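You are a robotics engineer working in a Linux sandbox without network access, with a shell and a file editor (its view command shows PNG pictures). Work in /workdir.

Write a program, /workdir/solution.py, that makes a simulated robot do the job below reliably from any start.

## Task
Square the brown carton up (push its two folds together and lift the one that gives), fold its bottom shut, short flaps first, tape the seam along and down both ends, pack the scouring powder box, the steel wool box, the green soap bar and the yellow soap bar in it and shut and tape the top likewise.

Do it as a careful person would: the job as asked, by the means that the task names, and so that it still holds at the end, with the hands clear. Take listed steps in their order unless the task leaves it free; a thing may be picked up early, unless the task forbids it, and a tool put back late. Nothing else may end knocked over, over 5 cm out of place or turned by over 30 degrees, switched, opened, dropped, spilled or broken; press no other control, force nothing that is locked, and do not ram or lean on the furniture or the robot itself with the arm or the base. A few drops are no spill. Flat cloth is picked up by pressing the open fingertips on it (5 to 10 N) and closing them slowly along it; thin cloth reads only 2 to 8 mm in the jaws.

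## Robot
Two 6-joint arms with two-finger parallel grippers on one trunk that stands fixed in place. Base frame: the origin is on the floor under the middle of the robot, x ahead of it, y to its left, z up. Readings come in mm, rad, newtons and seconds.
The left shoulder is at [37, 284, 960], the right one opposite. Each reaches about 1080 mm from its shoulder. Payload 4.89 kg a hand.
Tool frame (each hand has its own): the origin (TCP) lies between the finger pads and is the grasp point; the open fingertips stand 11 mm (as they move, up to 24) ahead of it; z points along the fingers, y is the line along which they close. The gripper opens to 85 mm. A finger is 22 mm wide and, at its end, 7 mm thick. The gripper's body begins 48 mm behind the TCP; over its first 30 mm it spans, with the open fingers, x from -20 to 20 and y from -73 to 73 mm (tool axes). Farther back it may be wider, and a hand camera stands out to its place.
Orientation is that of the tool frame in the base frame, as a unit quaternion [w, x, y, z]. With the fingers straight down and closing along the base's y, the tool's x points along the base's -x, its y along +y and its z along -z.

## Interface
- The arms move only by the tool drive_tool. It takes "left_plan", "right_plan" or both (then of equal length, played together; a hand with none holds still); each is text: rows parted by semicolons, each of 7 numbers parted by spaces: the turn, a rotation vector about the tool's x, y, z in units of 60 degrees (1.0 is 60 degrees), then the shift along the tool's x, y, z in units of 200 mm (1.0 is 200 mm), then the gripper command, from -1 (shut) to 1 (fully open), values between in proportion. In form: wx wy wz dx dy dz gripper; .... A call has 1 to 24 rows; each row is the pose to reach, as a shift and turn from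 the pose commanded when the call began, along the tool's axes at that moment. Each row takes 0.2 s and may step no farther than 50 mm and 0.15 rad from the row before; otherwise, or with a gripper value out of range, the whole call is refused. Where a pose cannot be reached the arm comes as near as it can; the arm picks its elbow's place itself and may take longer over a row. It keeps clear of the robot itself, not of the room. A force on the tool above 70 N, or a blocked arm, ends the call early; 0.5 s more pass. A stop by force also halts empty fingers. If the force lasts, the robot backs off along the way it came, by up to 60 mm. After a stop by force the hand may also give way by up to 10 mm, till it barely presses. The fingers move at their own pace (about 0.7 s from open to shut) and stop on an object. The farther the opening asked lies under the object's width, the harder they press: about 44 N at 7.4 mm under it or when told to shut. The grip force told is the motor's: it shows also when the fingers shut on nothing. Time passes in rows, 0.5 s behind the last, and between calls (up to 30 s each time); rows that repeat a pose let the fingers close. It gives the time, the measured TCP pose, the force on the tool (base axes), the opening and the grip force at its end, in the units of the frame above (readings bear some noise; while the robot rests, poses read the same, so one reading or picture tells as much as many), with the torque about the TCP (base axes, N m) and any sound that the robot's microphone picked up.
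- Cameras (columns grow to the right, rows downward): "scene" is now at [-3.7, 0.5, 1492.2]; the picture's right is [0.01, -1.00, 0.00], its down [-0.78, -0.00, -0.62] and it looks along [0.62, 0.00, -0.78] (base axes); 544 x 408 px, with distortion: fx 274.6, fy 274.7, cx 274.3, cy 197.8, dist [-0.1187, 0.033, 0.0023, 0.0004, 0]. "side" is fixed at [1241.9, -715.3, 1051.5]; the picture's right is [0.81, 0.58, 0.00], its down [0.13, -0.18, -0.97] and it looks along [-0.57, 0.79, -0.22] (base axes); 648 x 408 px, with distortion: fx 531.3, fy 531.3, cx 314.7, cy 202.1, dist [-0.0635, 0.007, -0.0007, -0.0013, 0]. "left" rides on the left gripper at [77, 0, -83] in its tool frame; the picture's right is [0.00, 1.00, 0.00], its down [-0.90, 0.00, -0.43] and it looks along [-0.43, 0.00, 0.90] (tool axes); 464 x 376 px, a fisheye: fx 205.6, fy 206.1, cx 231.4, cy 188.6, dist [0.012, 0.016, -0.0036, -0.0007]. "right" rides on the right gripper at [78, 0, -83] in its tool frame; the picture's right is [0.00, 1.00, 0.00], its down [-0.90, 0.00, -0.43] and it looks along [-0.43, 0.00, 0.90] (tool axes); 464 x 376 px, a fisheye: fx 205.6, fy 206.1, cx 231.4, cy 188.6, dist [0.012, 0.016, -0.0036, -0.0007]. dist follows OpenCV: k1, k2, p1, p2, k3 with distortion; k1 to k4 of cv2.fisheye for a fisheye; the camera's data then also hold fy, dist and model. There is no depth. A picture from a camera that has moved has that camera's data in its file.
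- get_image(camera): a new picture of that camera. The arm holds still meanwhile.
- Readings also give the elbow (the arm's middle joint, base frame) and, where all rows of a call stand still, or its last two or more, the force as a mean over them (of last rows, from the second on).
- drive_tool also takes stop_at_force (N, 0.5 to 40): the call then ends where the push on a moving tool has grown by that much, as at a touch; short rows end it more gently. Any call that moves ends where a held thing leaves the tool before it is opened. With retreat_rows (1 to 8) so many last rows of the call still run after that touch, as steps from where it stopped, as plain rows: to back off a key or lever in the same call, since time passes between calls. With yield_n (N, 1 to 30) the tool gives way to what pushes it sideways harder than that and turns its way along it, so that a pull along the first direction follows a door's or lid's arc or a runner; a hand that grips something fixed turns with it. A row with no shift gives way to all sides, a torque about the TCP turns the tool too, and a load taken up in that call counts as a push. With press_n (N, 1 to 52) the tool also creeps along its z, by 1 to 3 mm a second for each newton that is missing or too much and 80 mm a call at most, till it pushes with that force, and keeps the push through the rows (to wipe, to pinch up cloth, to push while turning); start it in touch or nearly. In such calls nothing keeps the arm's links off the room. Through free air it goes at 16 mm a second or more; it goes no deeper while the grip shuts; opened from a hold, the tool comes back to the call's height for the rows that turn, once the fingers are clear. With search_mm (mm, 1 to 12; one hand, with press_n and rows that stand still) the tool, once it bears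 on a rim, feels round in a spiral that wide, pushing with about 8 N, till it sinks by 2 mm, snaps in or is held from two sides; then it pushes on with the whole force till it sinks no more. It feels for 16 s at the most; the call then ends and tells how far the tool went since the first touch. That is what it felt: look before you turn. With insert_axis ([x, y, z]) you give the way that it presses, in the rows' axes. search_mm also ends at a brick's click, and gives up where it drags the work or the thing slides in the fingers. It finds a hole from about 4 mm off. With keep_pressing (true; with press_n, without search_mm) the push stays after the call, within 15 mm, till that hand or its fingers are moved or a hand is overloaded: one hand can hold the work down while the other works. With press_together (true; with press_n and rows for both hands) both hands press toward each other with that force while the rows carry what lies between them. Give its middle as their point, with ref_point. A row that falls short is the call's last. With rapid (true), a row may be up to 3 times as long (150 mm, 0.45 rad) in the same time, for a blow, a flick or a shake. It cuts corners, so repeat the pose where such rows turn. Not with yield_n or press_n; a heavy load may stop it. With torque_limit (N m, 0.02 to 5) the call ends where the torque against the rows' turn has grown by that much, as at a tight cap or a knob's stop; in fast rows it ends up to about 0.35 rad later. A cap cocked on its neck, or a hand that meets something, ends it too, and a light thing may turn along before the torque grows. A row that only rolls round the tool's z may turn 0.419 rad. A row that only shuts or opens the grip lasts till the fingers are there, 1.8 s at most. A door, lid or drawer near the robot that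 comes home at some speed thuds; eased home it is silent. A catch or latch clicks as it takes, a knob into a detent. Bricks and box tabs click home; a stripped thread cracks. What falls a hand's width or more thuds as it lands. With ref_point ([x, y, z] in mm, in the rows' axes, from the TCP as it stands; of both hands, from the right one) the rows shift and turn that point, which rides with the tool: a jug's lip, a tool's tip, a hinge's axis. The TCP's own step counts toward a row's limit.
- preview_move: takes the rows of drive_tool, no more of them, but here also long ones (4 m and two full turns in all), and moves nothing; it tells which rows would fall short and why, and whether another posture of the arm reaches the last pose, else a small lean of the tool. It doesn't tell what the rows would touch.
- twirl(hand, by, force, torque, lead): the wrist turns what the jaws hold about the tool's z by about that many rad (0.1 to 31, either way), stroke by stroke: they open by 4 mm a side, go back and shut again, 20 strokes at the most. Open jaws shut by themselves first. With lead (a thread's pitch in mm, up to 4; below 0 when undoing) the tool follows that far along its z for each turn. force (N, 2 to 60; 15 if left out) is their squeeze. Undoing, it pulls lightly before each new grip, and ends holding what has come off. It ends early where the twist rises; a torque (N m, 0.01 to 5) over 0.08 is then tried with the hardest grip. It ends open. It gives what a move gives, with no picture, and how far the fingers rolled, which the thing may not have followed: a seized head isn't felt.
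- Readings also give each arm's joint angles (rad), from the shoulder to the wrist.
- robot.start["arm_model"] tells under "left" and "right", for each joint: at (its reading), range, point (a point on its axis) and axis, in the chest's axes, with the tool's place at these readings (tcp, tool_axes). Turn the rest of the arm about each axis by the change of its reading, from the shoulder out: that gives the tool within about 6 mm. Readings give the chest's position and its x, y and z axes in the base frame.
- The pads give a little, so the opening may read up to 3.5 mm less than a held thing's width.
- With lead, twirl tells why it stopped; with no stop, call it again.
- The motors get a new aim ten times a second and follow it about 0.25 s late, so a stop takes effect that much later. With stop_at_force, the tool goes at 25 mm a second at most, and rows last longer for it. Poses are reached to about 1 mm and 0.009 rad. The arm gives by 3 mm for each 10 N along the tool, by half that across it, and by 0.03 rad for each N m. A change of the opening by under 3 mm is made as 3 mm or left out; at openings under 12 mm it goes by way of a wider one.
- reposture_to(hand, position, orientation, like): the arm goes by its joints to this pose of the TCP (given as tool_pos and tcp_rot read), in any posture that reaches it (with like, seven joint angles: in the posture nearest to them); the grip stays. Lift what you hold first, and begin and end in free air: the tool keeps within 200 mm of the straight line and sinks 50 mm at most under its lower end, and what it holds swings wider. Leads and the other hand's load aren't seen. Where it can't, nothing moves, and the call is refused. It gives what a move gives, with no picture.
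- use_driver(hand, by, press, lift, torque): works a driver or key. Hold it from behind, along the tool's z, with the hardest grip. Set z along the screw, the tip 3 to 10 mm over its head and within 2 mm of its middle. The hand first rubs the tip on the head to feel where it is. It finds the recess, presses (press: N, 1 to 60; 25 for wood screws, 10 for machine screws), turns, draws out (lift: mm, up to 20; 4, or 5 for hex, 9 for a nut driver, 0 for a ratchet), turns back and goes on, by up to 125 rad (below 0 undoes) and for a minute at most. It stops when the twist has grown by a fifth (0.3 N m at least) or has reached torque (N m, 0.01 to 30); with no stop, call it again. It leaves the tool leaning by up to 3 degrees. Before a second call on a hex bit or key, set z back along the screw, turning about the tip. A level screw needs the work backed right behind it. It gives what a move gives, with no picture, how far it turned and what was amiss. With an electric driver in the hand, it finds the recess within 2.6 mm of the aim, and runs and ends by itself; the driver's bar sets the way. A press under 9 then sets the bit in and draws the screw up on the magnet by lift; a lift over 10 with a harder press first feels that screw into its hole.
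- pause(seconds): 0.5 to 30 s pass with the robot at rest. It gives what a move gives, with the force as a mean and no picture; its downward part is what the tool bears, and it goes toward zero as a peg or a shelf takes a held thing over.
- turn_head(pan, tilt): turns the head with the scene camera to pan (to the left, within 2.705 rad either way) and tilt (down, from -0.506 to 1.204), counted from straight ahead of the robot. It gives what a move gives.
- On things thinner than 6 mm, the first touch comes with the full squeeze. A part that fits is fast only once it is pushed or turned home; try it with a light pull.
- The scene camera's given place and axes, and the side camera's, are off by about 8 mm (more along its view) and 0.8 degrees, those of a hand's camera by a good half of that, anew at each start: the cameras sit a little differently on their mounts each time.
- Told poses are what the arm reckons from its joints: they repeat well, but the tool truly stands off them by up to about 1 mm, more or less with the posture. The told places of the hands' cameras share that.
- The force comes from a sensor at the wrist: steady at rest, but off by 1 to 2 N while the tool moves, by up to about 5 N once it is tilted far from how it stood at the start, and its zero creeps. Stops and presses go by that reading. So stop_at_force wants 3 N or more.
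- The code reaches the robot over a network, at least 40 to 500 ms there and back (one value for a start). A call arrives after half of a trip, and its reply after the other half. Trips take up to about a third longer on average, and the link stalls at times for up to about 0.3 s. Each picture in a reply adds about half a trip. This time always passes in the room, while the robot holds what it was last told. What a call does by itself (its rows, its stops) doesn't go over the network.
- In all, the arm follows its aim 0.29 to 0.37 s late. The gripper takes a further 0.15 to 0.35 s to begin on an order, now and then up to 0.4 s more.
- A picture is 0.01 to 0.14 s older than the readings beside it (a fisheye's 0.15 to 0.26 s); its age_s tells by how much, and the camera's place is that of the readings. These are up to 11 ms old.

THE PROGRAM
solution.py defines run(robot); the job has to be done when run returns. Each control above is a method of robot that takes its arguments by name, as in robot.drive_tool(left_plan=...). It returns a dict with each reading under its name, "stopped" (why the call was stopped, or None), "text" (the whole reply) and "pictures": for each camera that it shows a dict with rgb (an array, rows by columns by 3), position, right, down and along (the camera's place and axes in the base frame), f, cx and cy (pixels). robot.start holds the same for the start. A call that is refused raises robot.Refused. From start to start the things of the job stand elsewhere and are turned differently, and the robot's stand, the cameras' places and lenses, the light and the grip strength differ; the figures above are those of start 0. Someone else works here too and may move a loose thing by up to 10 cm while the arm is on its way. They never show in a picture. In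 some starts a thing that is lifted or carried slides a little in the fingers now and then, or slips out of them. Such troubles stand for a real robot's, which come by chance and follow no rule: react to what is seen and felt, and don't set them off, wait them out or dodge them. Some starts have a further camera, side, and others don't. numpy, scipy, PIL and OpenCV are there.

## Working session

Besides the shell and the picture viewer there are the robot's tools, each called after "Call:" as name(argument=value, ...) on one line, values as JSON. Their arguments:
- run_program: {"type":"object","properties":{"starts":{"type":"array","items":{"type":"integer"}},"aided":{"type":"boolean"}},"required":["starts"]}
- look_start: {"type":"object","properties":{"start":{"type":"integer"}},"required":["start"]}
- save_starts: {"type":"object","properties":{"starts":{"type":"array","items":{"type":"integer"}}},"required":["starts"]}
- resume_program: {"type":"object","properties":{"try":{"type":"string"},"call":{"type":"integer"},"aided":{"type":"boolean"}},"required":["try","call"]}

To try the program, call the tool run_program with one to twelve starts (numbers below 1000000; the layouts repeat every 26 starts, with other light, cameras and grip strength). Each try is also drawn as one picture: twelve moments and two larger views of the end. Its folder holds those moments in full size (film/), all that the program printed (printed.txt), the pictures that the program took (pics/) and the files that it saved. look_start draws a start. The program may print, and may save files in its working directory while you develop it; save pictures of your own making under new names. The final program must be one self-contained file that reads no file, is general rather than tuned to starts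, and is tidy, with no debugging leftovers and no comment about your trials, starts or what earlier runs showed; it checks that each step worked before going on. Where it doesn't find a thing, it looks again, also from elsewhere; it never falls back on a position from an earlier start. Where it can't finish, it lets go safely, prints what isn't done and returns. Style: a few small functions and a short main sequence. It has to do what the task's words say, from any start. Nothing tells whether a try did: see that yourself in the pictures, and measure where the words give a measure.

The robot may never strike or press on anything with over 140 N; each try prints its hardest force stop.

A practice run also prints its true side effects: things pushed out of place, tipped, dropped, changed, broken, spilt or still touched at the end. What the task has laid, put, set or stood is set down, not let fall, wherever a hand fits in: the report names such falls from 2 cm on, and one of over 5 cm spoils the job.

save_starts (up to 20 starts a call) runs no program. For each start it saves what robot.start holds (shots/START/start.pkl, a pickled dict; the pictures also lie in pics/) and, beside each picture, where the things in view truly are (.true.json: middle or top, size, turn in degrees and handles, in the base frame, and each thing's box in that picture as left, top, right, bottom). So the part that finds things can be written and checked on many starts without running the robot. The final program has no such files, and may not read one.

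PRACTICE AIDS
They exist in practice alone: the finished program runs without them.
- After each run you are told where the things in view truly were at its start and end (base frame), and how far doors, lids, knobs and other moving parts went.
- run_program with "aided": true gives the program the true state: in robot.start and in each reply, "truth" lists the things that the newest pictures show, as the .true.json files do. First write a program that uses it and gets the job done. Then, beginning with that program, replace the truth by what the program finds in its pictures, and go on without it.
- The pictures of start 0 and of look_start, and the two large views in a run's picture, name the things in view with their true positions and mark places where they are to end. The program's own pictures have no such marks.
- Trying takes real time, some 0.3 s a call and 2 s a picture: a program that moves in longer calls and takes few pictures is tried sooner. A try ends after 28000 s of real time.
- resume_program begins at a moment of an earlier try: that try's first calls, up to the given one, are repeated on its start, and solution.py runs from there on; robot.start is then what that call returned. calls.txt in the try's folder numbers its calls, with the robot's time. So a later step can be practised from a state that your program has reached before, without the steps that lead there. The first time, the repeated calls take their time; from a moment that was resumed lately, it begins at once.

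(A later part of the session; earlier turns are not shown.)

View /workdir/tmp/a.png

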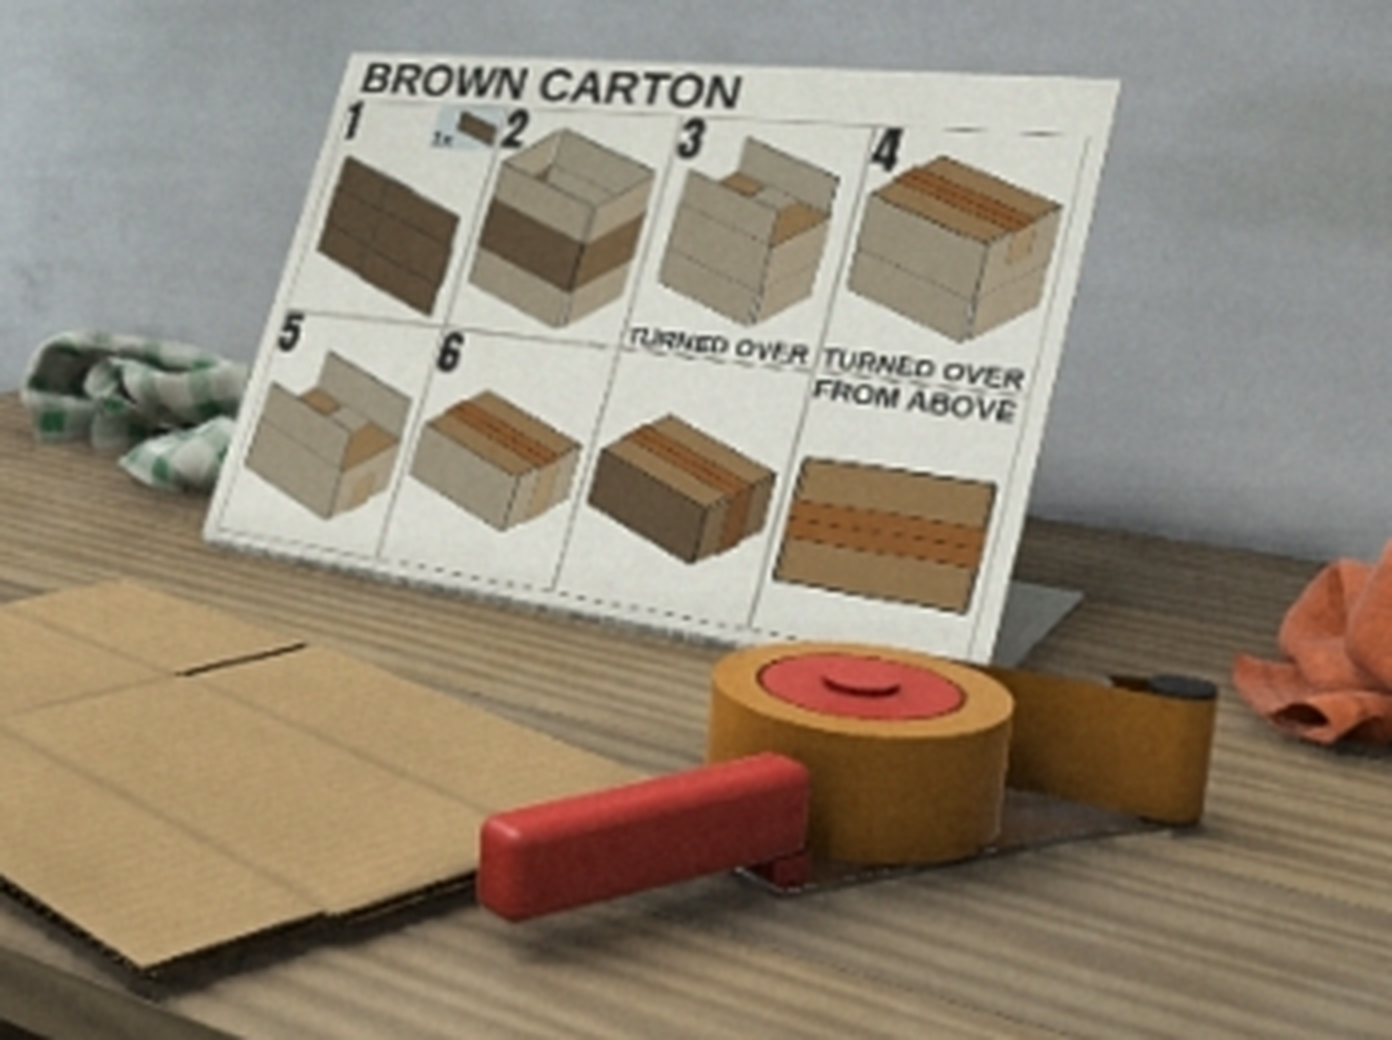

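View /workdir/tmp/sc0.png

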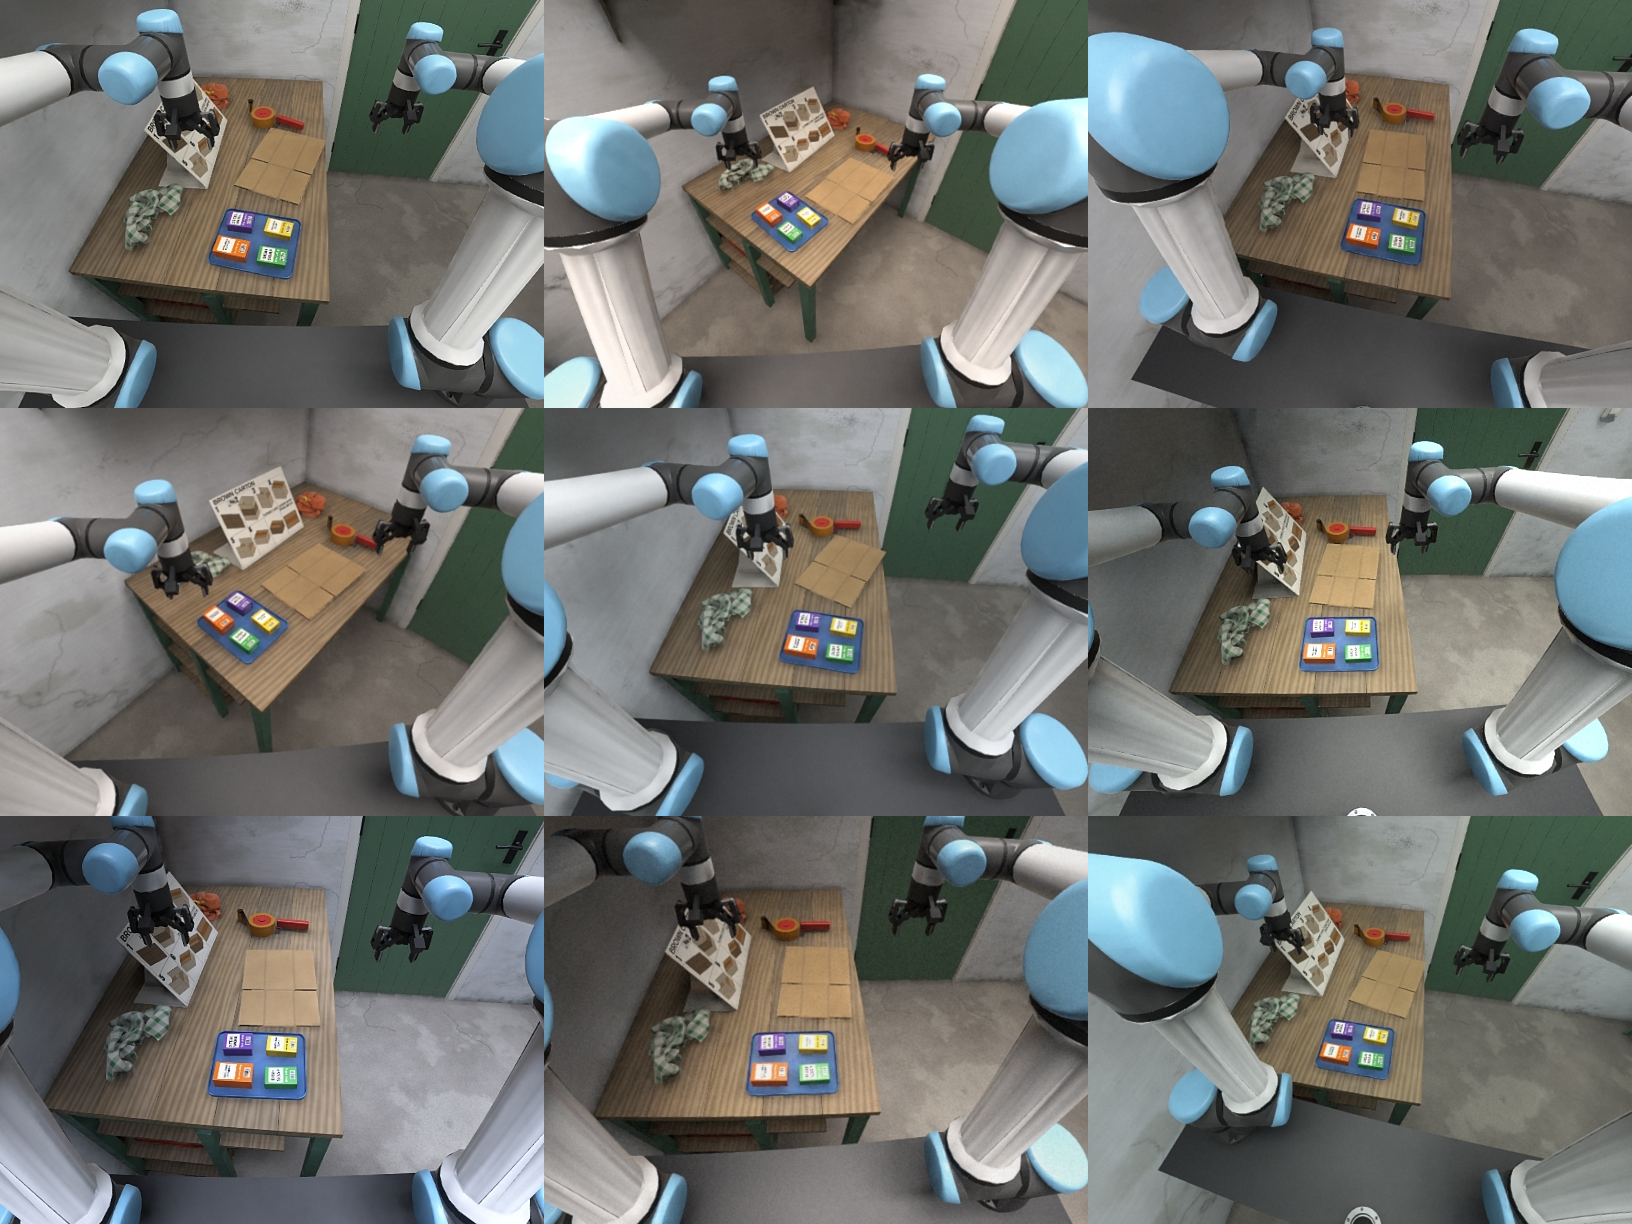

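View /workdir/tmp/sc9.png

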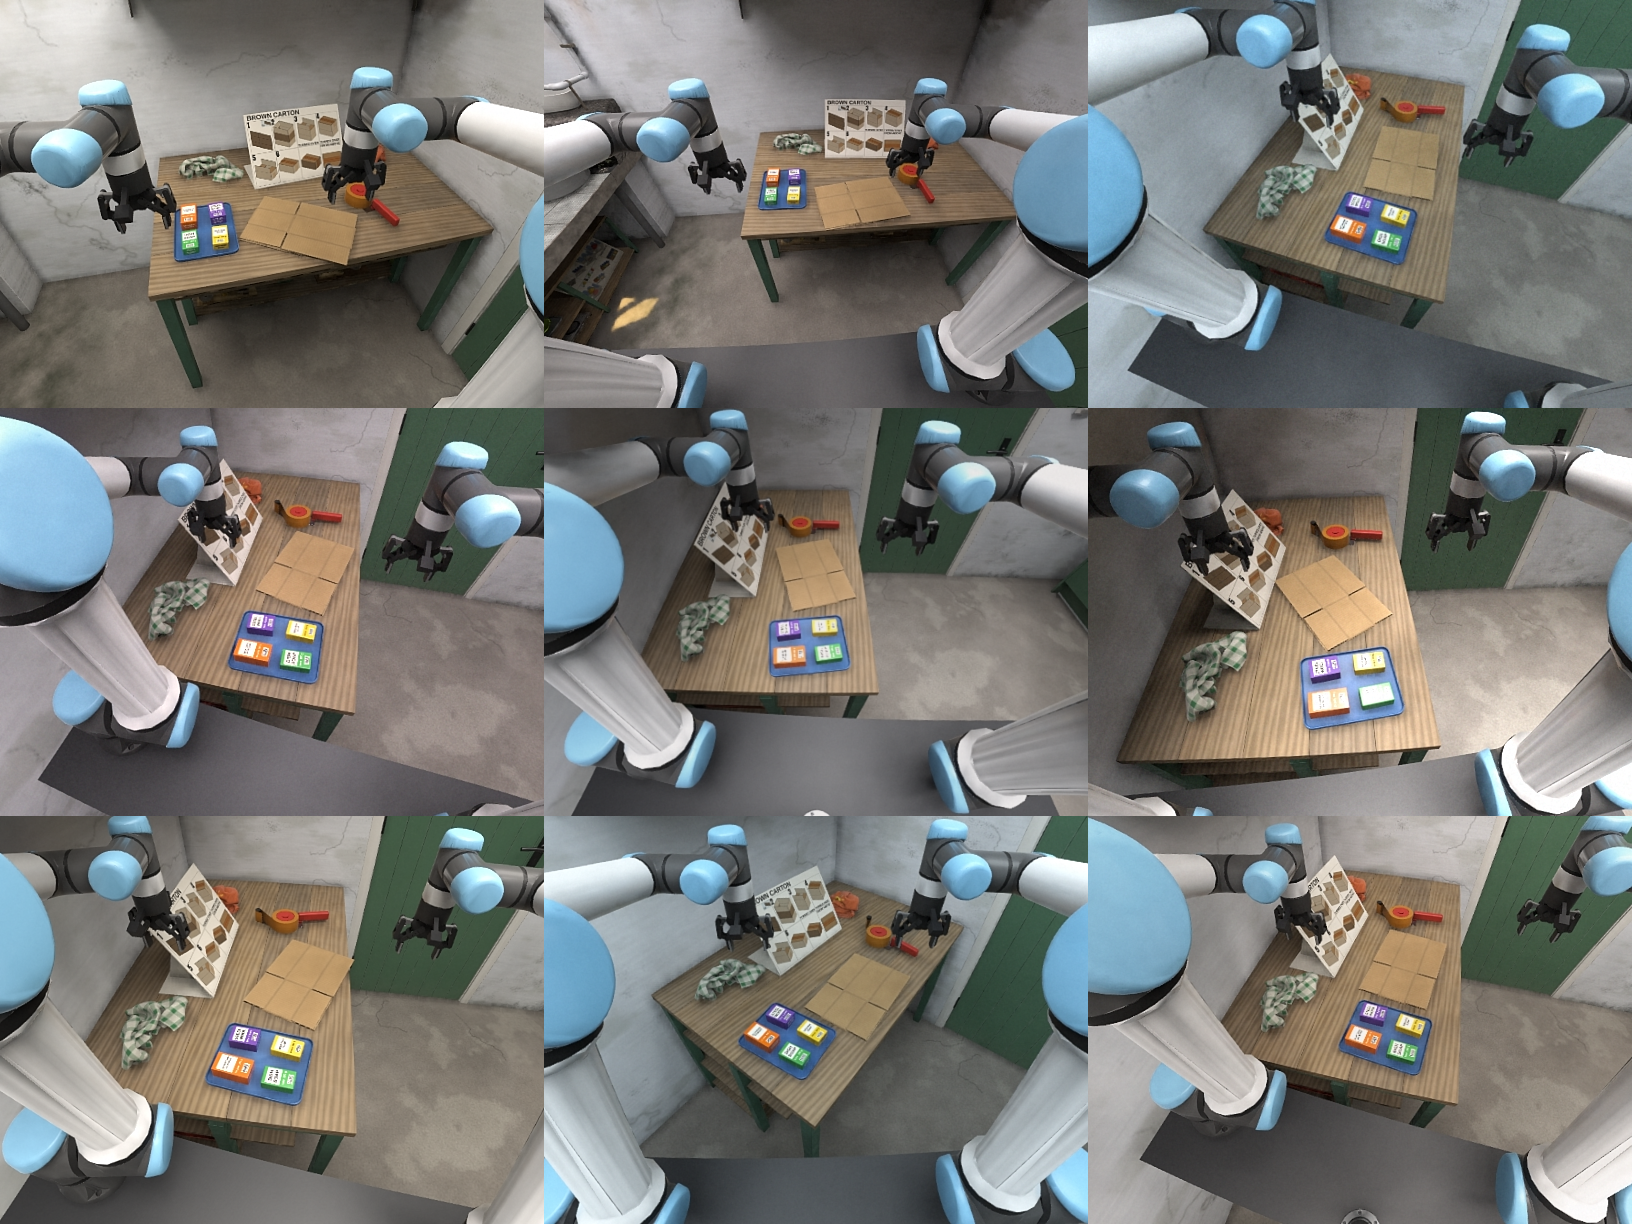

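View /workdir/tmp/sc18.png

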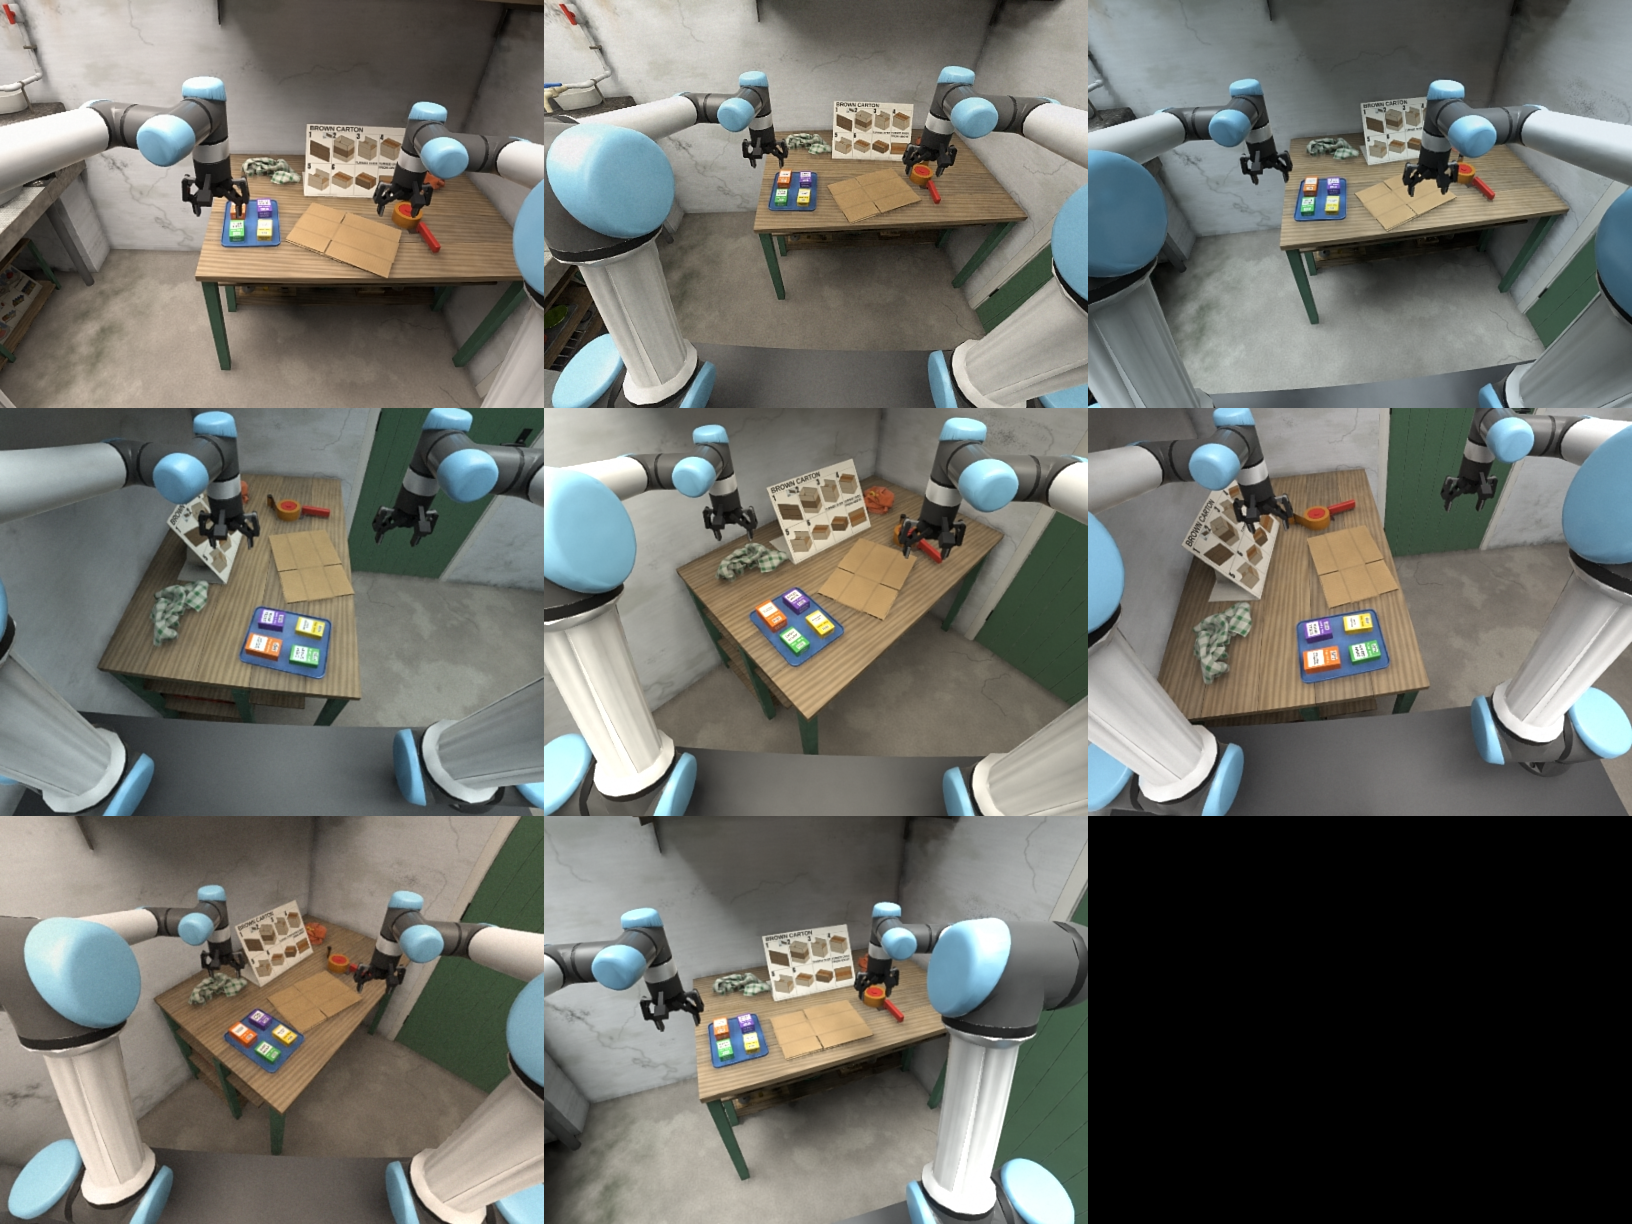

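```bash
cd /workdir; cat > tmp/tab.py <<'E'
import json,glob,pickle
names=set()
for i in range(26):
    T={}
    for f in glob.glob(f'shots/{i}/pics/*.true.json'):
        for t in json.load(open(f))['things']: T[t['name']]=t
    names|=set(T)
    d=pickle.load(open(f'shots/{i}/start.pkl','rb'))
    c=T.get('brown carton',{}); ins=T.get('brown carton inside',{}); tr=T['blue tray']
    print(i,'carton',c.get('centre'),c.get('size'),c.get('yaw'),'ins',ins.get('size'),'tray',tr['centre'],tr['yaw'],'chest',d['chest position'],d['head pan, tilt'],list(d['pictures']), d['pictures']['scene']['f'], d['pictures']['left']['f'])
    for n in T:
        if not any(k in n for k in ['carton','tray','soap','wool','powder','checked']): print('     ',{k:v for k,v in T[n].items() if k!='box'})
print(names)
E
python3 tmp/tab.py; python3 -c "import mujoco; print(mujoco.__version__)"
```

```text
0 carton [721.0, -1.0, 740.0] [220.0, 101.0, 4.0] -21.0 ins [208.0, 138.0] tray [429.0, 59.0, 744.0] -11.0 chest [-0.1, -0.2, 960.0] [0.005, 0.895] ['scene', 'right', 'left', 'side'] 274.6 205.6
1 carton [791.0, -155.0, 735.0] [220.0, 101.0, 4.0] -42.0 ins [208.0, 138.0] tray [667.0, 74.0, 740.0] -47.0 chest [-0.0, 0.0, 959.7] [-0.054, 0.785] ['scene', 'right', 'left', 'side'] 250.8 205.6
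2 carton [691.0, 37.0, 739.0] [220.0, 101.0, 4.0] 2.0 ins [208.0, 138.0] tray [440.0, 30.0, 743.0] -1.0 chest [-0.1, 0.0, 960.1] [0.199, 0.929] ['scene', 'right', 'left', 'side'] 258.5 205.6
3 carton [759.0, -161.0, 734.0] [220.0, 101.0, 4.0] -49.0 ins [208.0, 138.0] tray [593.0, 70.0, 738.0] -45.0 chest [0.0, 0.2, 960.0] [-0.068, 0.845] ['scene', 'right', 'left', 'side'] 277.8 205.6
4 carton [738.0, -69.0, 740.0] [220.0, 101.0, 4.0] -30.0 ins [208.0, 138.0] tray [447.0, -20.0, 745.0] -10.0 chest [0.1, 0.2, 959.9] [-0.014, 0.887] ['scene', 'right', 'left', 'side'] 255.8 205.6
5 carton [687.0, 32.0, 747.0] [220.0, 101.0, 4.0] -10.0 ins [208.0, 138.0] tray [419.0, 49.0, 751.0] -2.0 chest [0.2, 0.0, 960.0] [-0.054, 0.916] ['scene', 'right', 'left', 'side'] 244.5 205.6
6 carton [711.0, -17.0, 743.0] [220.0, 101.0, 4.0] -1.0 ins [208.0, 138.0] tray [470.0, 44.0, 748.0] -3.0 chest [-0.2, 0.1, 959.9] [-0.014, 0.864] ['scene', 'right', 'left', 'side'] 309.9 205.6
7 carton None None None ins [208.0, 138.0] tray [420.0, 29.0, 755.0] -2.0 chest [0.0, -0.1, 960.0] [-0.087, 0.908] ['scene', 'right', 'left', 'side'] 284.9 205.6
8 carton [707.0, 99.0, 738.0] [220.0, 101.0, 4.0] -9.0 ins [208.0, 138.0] tray [407.0, 146.0, 743.0] 3.0 chest [0.1, -0.1, 960.0] [0.251, 0.906] ['scene', 'right', 'left', 'side'] 235.9 205.6
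3.10.0Traceback (most recent call last):
  File "/workdir/tmp/tab.py", line 9, in <module>
    c=T.get('brown carton',{}); ins=T.get('brown carton inside',{}); tr=T['blue tray']
                                                                        ~^^^^^^^^^^^^^
KeyError: 'blue tray'
```

```bash
cd /workdir; cat > tmp/tab.py <<'E'
import json,glob,pickle
names=set()
for i in range(26):
    T={}
    for f in glob.glob(f'shots/{i}/pics/*.true.json'):
        for t in json.load(open(f))['things']: T[t['name']]=t
    names|=set(T)
    d=pickle.load(open(f'shots/{i}/start.pkl','rb'))
    c=T.get('brown carton',{}); ins=T.get('brown carton inside',{}); tr=T.get('blue tray',{})
    print(i,'carton',c.get('centre'),ins.get('yaw'),'tray',tr.get('centre'),tr.get('yaw'),'bw',T.get('brown carton back wall',{}).get('pivot'),len(d['pictures']), d['pictures']['scene']['f'])
    for n in T:
        if not any(k in n for k in ['carton','tray','soap','wool','powder','checked']): print('     ',{k:v for k,v in T[n].items() if k not in('box','corners','own_corners')})
print(names)
E
python3 tmp/tab.py
```

```text
0 carton [721.0, -1.0, 740.0] -21.0 tray [429.0, 59.0, 744.0] -11.0 bw [964.0, -94.0, 747.0] 4 274.6
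1 carton [791.0, -155.0, 735.0] -42.0 tray [667.0, 74.0, 740.0] -47.0 bw [984.0, -329.0, 743.0] 4 250.8
2 carton [691.0, 37.0, 739.0] 2.0 tray [440.0, 30.0, 743.0] -1.0 bw [951.0, 44.0, 746.0] 4 258.5
3 carton [759.0, -161.0, 734.0] -49.0 tray [593.0, 70.0, 738.0] -45.0 bw [929.0, -357.0, 741.0] 4 277.8
4 carton [738.0, -69.0, 740.0] -30.0 tray [447.0, -20.0, 745.0] -10.0 bw None 4 255.8
5 carton [687.0, 32.0, 747.0] -10.0 tray [419.0, 49.0, 751.0] -2.0 bw None 4 244.5
6 carton [711.0, -17.0, 743.0] -1.0 tray [470.0, 44.0, 748.0] -3.0 bw None 4 309.9
7 carton None -6.0 tray [420.0, 29.0, 755.0] -2.0 bw [949.0, -85.0, 758.0] 4 284.9
8 carton [707.0, 99.0, 738.0] -9.0 tray [407.0, 146.0, 743.0] 3.0 bw None 4 235.9
9 carton [837.0, -180.0, 745.0] -119.0 tray None None bw [710.0, -407.0, 752.0] 4 317.7
10 carton [706.0, -158.0, 749.0] -83.0 tray None None bw [738.0, -416.0, 756.0] 4 238.4
      {'name': 'red tape gun', 'centre': [817.0, -515.0, 776.0], 'size': [307.0, 125.0, 58.0], 'yaw': 3.0, 'tilt': 0, 'foot_top_z': [747.0, 805.0], 'handles': [[725.0, -538.0, 776.0]]}
11 carton None 2.0 tray [456.0, 116.0, 745.0] -4.0 bw None 4 267.3
12 carton [681.0, 145.0, 745.0] -10.0 tray [407.0, 147.0, 750.0] 5.0 bw None 4 282.0
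13 carton [686.0, 32.0, 737.0] 19.0 tray [410.0, 53.0, 742.0] 9.0 bw [932.0, 115.0, 744.0] 4 252.7
14 carton [665.0, -32.0, 745.0] 28.0 tray [394.0, -28.0, 749.0] 3.0 bw [894.0, 91.0, 752.0] 4 304.0
15 carton [702.0, 122.0, 747.0] -15.0 tray [426.0, 154.0, 751.0] -1.0 bw [953.0, 54.0, 754.0] 4 305.6
16 carton [688.0, -138.0, 732.0] -36.0 tray [543.0, 79.0, 737.0] -33.0 bw [898.0, -291.0, 740.0] 4 287.5
17 carton [682.0, 72.0, 747.0] -6.0 tray [426.0, 64.0, 752.0] -4.0 bw None 4 264.8
18 carton [850.0, -166.0, 745.0] -116.0 tray None None bw [735.0, -399.0, 752.0] 4 306.6
      {'name': 'red tape gun', 'centre': [884.0, -501.0, 772.0], 'size': [307.0, 125.0, 58.0], 'yaw': 9.0, 'tilt': 0, 'foot_top_z': [743.0, 801.0], 'handles': [[794.0, -532.0, 772.0]]}
19 carton [803.0, -157.0, 739.0] -67.0 tray [840.0, 141.0, 744.0] -90.0 bw [903.0, -397.0, 747.0] 4 244.3
20 carton [826.0, -190.0, 749.0] -65.0 tray [876.0, 102.0, 754.0] -93.0 bw [936.0, -425.0, 756.0] 4 268.5
21 carton None 12.0 tray [432.0, -27.0, 738.0] -11.0 bw None 4 268.7
22 carton [747.0, -137.0, 748.0] -28.0 tray [571.0, 89.0, 753.0] -48.0 bw [976.0, -259.0, 755.0] 4 293.2
23 carton None 14.0 tray [398.0, 35.0, 744.0] 7.0 bw [921.0, 35.0, 747.0] 4 277.2
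24 carton [781.0, -89.0, 744.0] -54.0 tray [591.0, 68.0, 749.0] -37.0 bw [934.0, -299.0, 751.0] 4 242.0
25 carton None -83.0 tray [868.0, 89.0, 750.0] -83.0 bw [878.0, -433.0, 752.0] 4 284.4
      {'name': 'red tape gun', 'centre': [942.0, -551.0, 772.0], 'size': [307.0, 125.0, 58.0], 'yaw': 7.0, 'tilt': 0, 'foot_top_z': [743.0, 801.0], 'handles': [[851.0, -579.0, 772.0]]}
{'brown carton front bottom flap', 'brown carton right bottom flap', 'brown carton right top flap', 'brown carton inside', 'steel wool box', 'scouring powder box', 'brown carton back wall', 'checked towel', 'brown carton left top flap', 'blue tray', 'red tape gun', 'carton leaflet', 'brown carton back bottom flap', 'brown carton right wall', 'brown carton front top flap', 'brown carton', 'brown carton left wall', 'yellow soap bar', 'brown carton back top flap', 'brown carton left bottom flap', 'green soap bar'}
```

```bash
cd /workdir; python3 - <<'E'
import json,glob
for i in (10,25):
    T={}
    for f in glob.glob(f'shots/{i}/pics/*.true.json'):
        for t in json.load(open(f))['things']: T[t['name']]=t
    for n in sorted(T):
        if 'carton' in n or 'tape' in n: print({k:v for k,v in T[n].items() if k!='box'})
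    print()
from PIL import Image
W=Image.new('RGB',(464*3,376*2))
for j,i in enumerate((10,18,25,19,20,9)):
    W.paste(Image.open(f'shots/{i}/pics/000_right.png'),(464*(j%3),376*(j//3)))
W.save('tmp/a.png')
E
```

```text
{'name': 'brown carton', 'centre': [706.0, -158.0, 749.0], 'size': [220.0, 101.0, 4.0], 'yaw': -83.0, 'tilt': 0, 'foot_top_z': [747.0, 751.0]}
{'name': 'brown carton back bottom flap', 'centre': [636.0, -318.0, 758.0], 'handles': [[611.0, -357.0, 758.0]], 'moves': 'turns', 'axis': [0.12, -0.99, 0.0], 'pivot': [674.0, -313.0, 758.0], 'now': 0.0, 'shut_open': [90.0, 0.0]}
{'name': 'brown carton back top flap', 'centre': [813.0, -296.0, 758.0], 'handles': [[842.0, -293.0, 758.0]], 'moves': 'turns', 'axis': [-0.12, 0.99, 0.0], 'pivot': [775.0, -301.0, 758.0], 'now': 0.0, 'shut_open': [90.0, 0.0]}
{'name': 'brown carton back wall', 'centre': [724.0, -307.0, 758.0], 'moves': 'turns', 'axis': [-0.99, -0.12, 0.0], 'pivot': [738.0, -416.0, 756.0], 'now': 178.0, 'shut_open': [90.0, 0.0]}
{'name': 'brown carton front bottom flap', 'centre': [618.0, -169.0, 749.0], 'handles': [[584.0, -137.0, 749.0]], 'moves': 'turns', 'axis': [-0.12, 0.99, 0.0], 'pivot': [656.0, -164.0, 749.0], 'now': 0.0, 'shut_open': [90.0, 0.0]}
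{'name': 'brown carton inside', 'top': [662.0, -164.0, 826.0], 'size': [208.0, 138.0], 'yaw': -83.0}
{'name': 'brown carton left bottom flap', 'centre': [618.0, -134.0, 755.0], 'handles': [[591.0, -161.0, 756.0]], 'moves': 'turns', 'axis': [0.12, -0.99, 0.03], 'pivot': [656.0, -129.0, 755.0], 'now': 0.0, 'shut_open': [90.0, 0.0]}
{'name': 'brown carton left top flap', 'centre': [786.0, -113.0, 755.0], 'handles': [[816.0, -109.0, 755.0]], 'moves': 'turns', 'axis': [-0.12, 0.99, -0.03], 'pivot': [748.0, -118.0, 755.0], 'now': 0.0, 'shut_open': [90.0, 0.0]}
{'name': 'brown carton left wall', 'centre': [702.0, -123.0, 755.0], 'moves': 'turns', 'axis': [-0.99, -0.12, 0.0], 'pivot': [711.0, -198.0, 756.0], 'now': 2.0, 'shut_open': [90.0, 0.0]}
{'name': 'brown carton right bottom flap', 'centre': [644.0, -352.0, 752.0], 'handles': [[612.0, -332.0, 751.0]], 'moves': 'turns', 'axis': [-0.12, 0.99, -0.03], 'pivot': [682.0, -348.0, 752.0], 'now': -0.0, 'shut_open': [90.0, 0.0]}
{'name': 'red tape gun', 'centre': [817.0, -515.0, 776.0], 'size': [307.0, 125.0, 58.0], 'yaw': 3.0, 'tilt': 0, 'foot_top_z': [747.0, 805.0], 'handles': [[725.0, -538.0, 776.0]]}

{'name': 'brown carton back bottom flap', 'centre': [777.0, -334.0, 754.0], 'handles': [[752.0, -373.0, 754.0]], 'moves': 'turns', 'axis': [0.12, -0.99, 0.0], 'pivot': [815.0, -330.0, 754.0], 'now': 0.0, 'shut_open': [90.0, 0.0]}
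{'name': 'brown carton back top flap', 'centre': [954.0, -314.0, 754.0], 'handles': [[983.0, -310.0, 754.0]], 'moves': 'turns', 'axis': [-0.12, 0.99, 0.0], 'pivot': [916.0, -318.0, 754.0], 'now': 0.0, 'shut_open': [90.0, 0.0]}
{'name': 'brown carton back wall', 'centre': [866.0, -324.0, 754.0], 'moves': 'turns', 'axis': [-0.99, -0.12, 0.0], 'pivot': [878.0, -433.0, 752.0], 'now': 178.0, 'shut_open': [90.0, 0.0]}
{'name': 'brown carton front bottom flap', 'centre': [760.0, -185.0, 745.0], 'handles': [[726.0, -153.0, 745.0]], 'moves': 'turns', 'axis': [-0.12, 0.99, 0.0], 'pivot': [798.0, -181.0, 745.0], 'now': 0.0, 'shut_open': [90.0, 0.0]}
{'name': 'brown carton inside', 'top': [804.0, -180.0, 822.0], 'size': [208.0, 138.0], 'yaw': -83.0}
{'name': 'brown carton left bottom flap', 'centre': [760.0, -150.0, 751.0], 'handles': [[733.0, -177.0, 752.0]], 'moves': 'turns', 'axis': [0.12, -0.99, 0.03], 'pivot': [798.0, -146.0, 751.0], 'now': 0.0, 'shut_open': [90.0, 0.0]}
{'name': 'brown carton left wall', 'centre': [844.0, -140.0, 751.0], 'moves': 'turns', 'axis': [-0.99, -0.12, 0.0], 'pivot': [853.0, -215.0, 752.0], 'now': 2.0, 'shut_open': [90.0, 0.0]}
{'name': 'brown carton right bottom flap', 'centre': [785.0, -369.0, 748.0], 'handles': [[753.0, -348.0, 747.0]], 'moves': 'turns', 'axis': [-0.12, 0.99, -0.03], 'pivot': [823.0, -364.0, 748.0], 'now': -0.0, 'shut_open': [90.0, 0.0]}
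{'name': 'brown carton right top flap', 'centre': [954.0, -349.0, 748.0], 'handles': [[984.0, -346.0, 748.0]], 'moves': 'turns', 'axis': [0.12, -0.99, 0.03], 'pivot': [916.0, -353.0, 748.0], 'now': -0.0, 'shut_open': [90.0, 0.0]}
{'name': 'brown carton right wall', 'centre': [870.0, -359.0, 748.0], 'moves': 'turns', 'axis': [-0.99, -0.12, 0.0], 'pivot': [861.0, -284.0, 747.0], 'now': 2.0, 'shut_open': [90.0, 0.0]}
{'name': 'red tape gun', 'centre': [942.0, -551.0, 772.0], 'size': [307.0, 125.0, 58.0], 'yaw': 7.0, 'tilt': 0, 'foot_top_z': [743.0, 801.0], 'handles': [[851.0, -579.0, 772.0]]}
```

View /workdir/tmp/a.png

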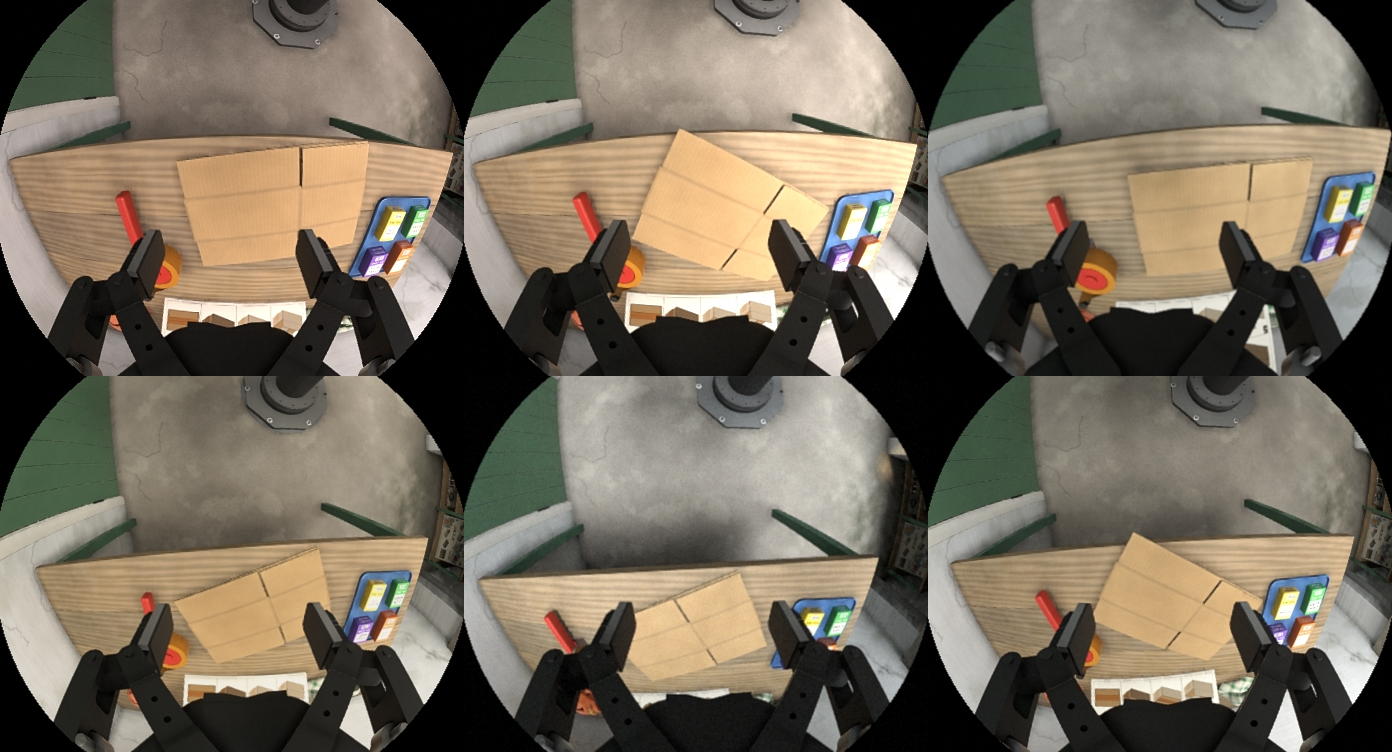

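```bash
cd /workdir; mkdir -p dev; cat > dev/util.py <<'E'
import json,glob,pickle,numpy as np,cv2
from PIL import Image
def truth(i):
    T={}
    for f in glob.glob(f'/workdir/shots/{i}/pics/*.true.json'):
        for t in json.load(open(f))['things']: T[t['name']]=t
    return T
def start(i): return pickle.load(open(f'/workdir/shots/{i}/start.pkl','rb'))
def loadpic(path):
    p=json.load(open(path[:-4]+'.json'))
    for k in('position','right','down','along','dist'): p[k]=np.array(p[k],float)
    p['rgb']=np.array(Image.open(path).convert('RGB')); return p
def project(p,P):
    P=np.asarray(P,float); d=(P-p['position'])@np.array([p['right'],p['down'],p['along']]).T
    k=p['dist']
    if p['model']=='fisheye':
        r=np.hypot(d[...,0],d[...,1])+1e-9; t=np.arctan2(r,d[...,2]); t2=t*t
        s=t*(1+t2*(k[0]+t2*(k[1]+t2*(k[2]+t2*k[3]))))/r
        s=np.where(t<1.45,s,1e3)
        x,y=d[...,0]*s,d[...,1]*s
    else:
        z=np.maximum(d[...,2],1e-3);a,b=d[...,0]/z,d[...,1]/z; r2=a*a+b*b
        s=1+r2*(k[0]+r2*(k[1]+r2*k[4]))
        x=a*s+2*k[2]*a*b+k[3]*(r2+2*a*a); y=b*s+k[2]*(r2+2*b*b)+2*k[3]*a*b
    return np.stack([p['cx']+p['f']*x,p['cy']+p['fy']*y],-1)
def plane(p,o,u,v,w,h):
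    I,J=np.meshgrid(np.arange(w),np.arange(h))
    P=np.array(o,float)+I[...,None]*np.array(u,float)+J[...,None]*np.array(v,float)
    m=np.clip(project(p,P),-1e4,1e4).astype(np.float32)
    return cv2.remap(p['rgb'],m[...,0],m[...,1],cv2.INTER_CUBIC)
def sheet(ims,cols,path,scale=1):
    ims=[np.array(Image.open(i).convert('RGB')) if isinstance(i,str) else i for i in ims]
    if scale!=1: ims=[cv2.resize(i,None,fx=scale,fy=scale,interpolation=cv2.INTER_AREA if scale<1 else cv2.INTER_CUBIC) for i in ims]
    h=max(i.shape[0] for i in ims);w=max(i.shape[1] for i in ims)
    rows=-(-len(ims)//cols); W=np.zeros((rows*h,cols*w,3),np.uint8)
    for j,i in enumerate(ims): W[h*(j//cols):h*(j//cols)+i.shape[0],w*(j%cols):w*(j%cols)+i.shape[1]]=i
    Image.fromarray(W).save(path)
E
python3 - <<'E'
import sys; sys.path.insert(0,'/workdir/dev')
from util import *
ims=[]
for i in (0,14,1,22,10,25):
    d=start(i); T=truth(i); z=T['brown carton inside']['top'][2]-78.5
    im=plane(d['pictures']['scene'],(1500,750,z),(0,-3,0),(-3,0,0),560,500).copy()
    for x in range(0,1500,100):
        for y in range(-900,750,100):
            cv2.circle(im,(int((750-y)/3),int((1500-x)/3)),2 if x%500==0 and y%500==0 else 1,(255,255,255),-1)
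    for y in (420,-420): cv2.circle(im,(int((750-y)/3),int((1500-60)/3)),int(920/3),(255,255,0),1)
    ims.append(im)
sheet(ims,3,'/workdir/tmp/a.png')
E
```

```text
(no output)
```

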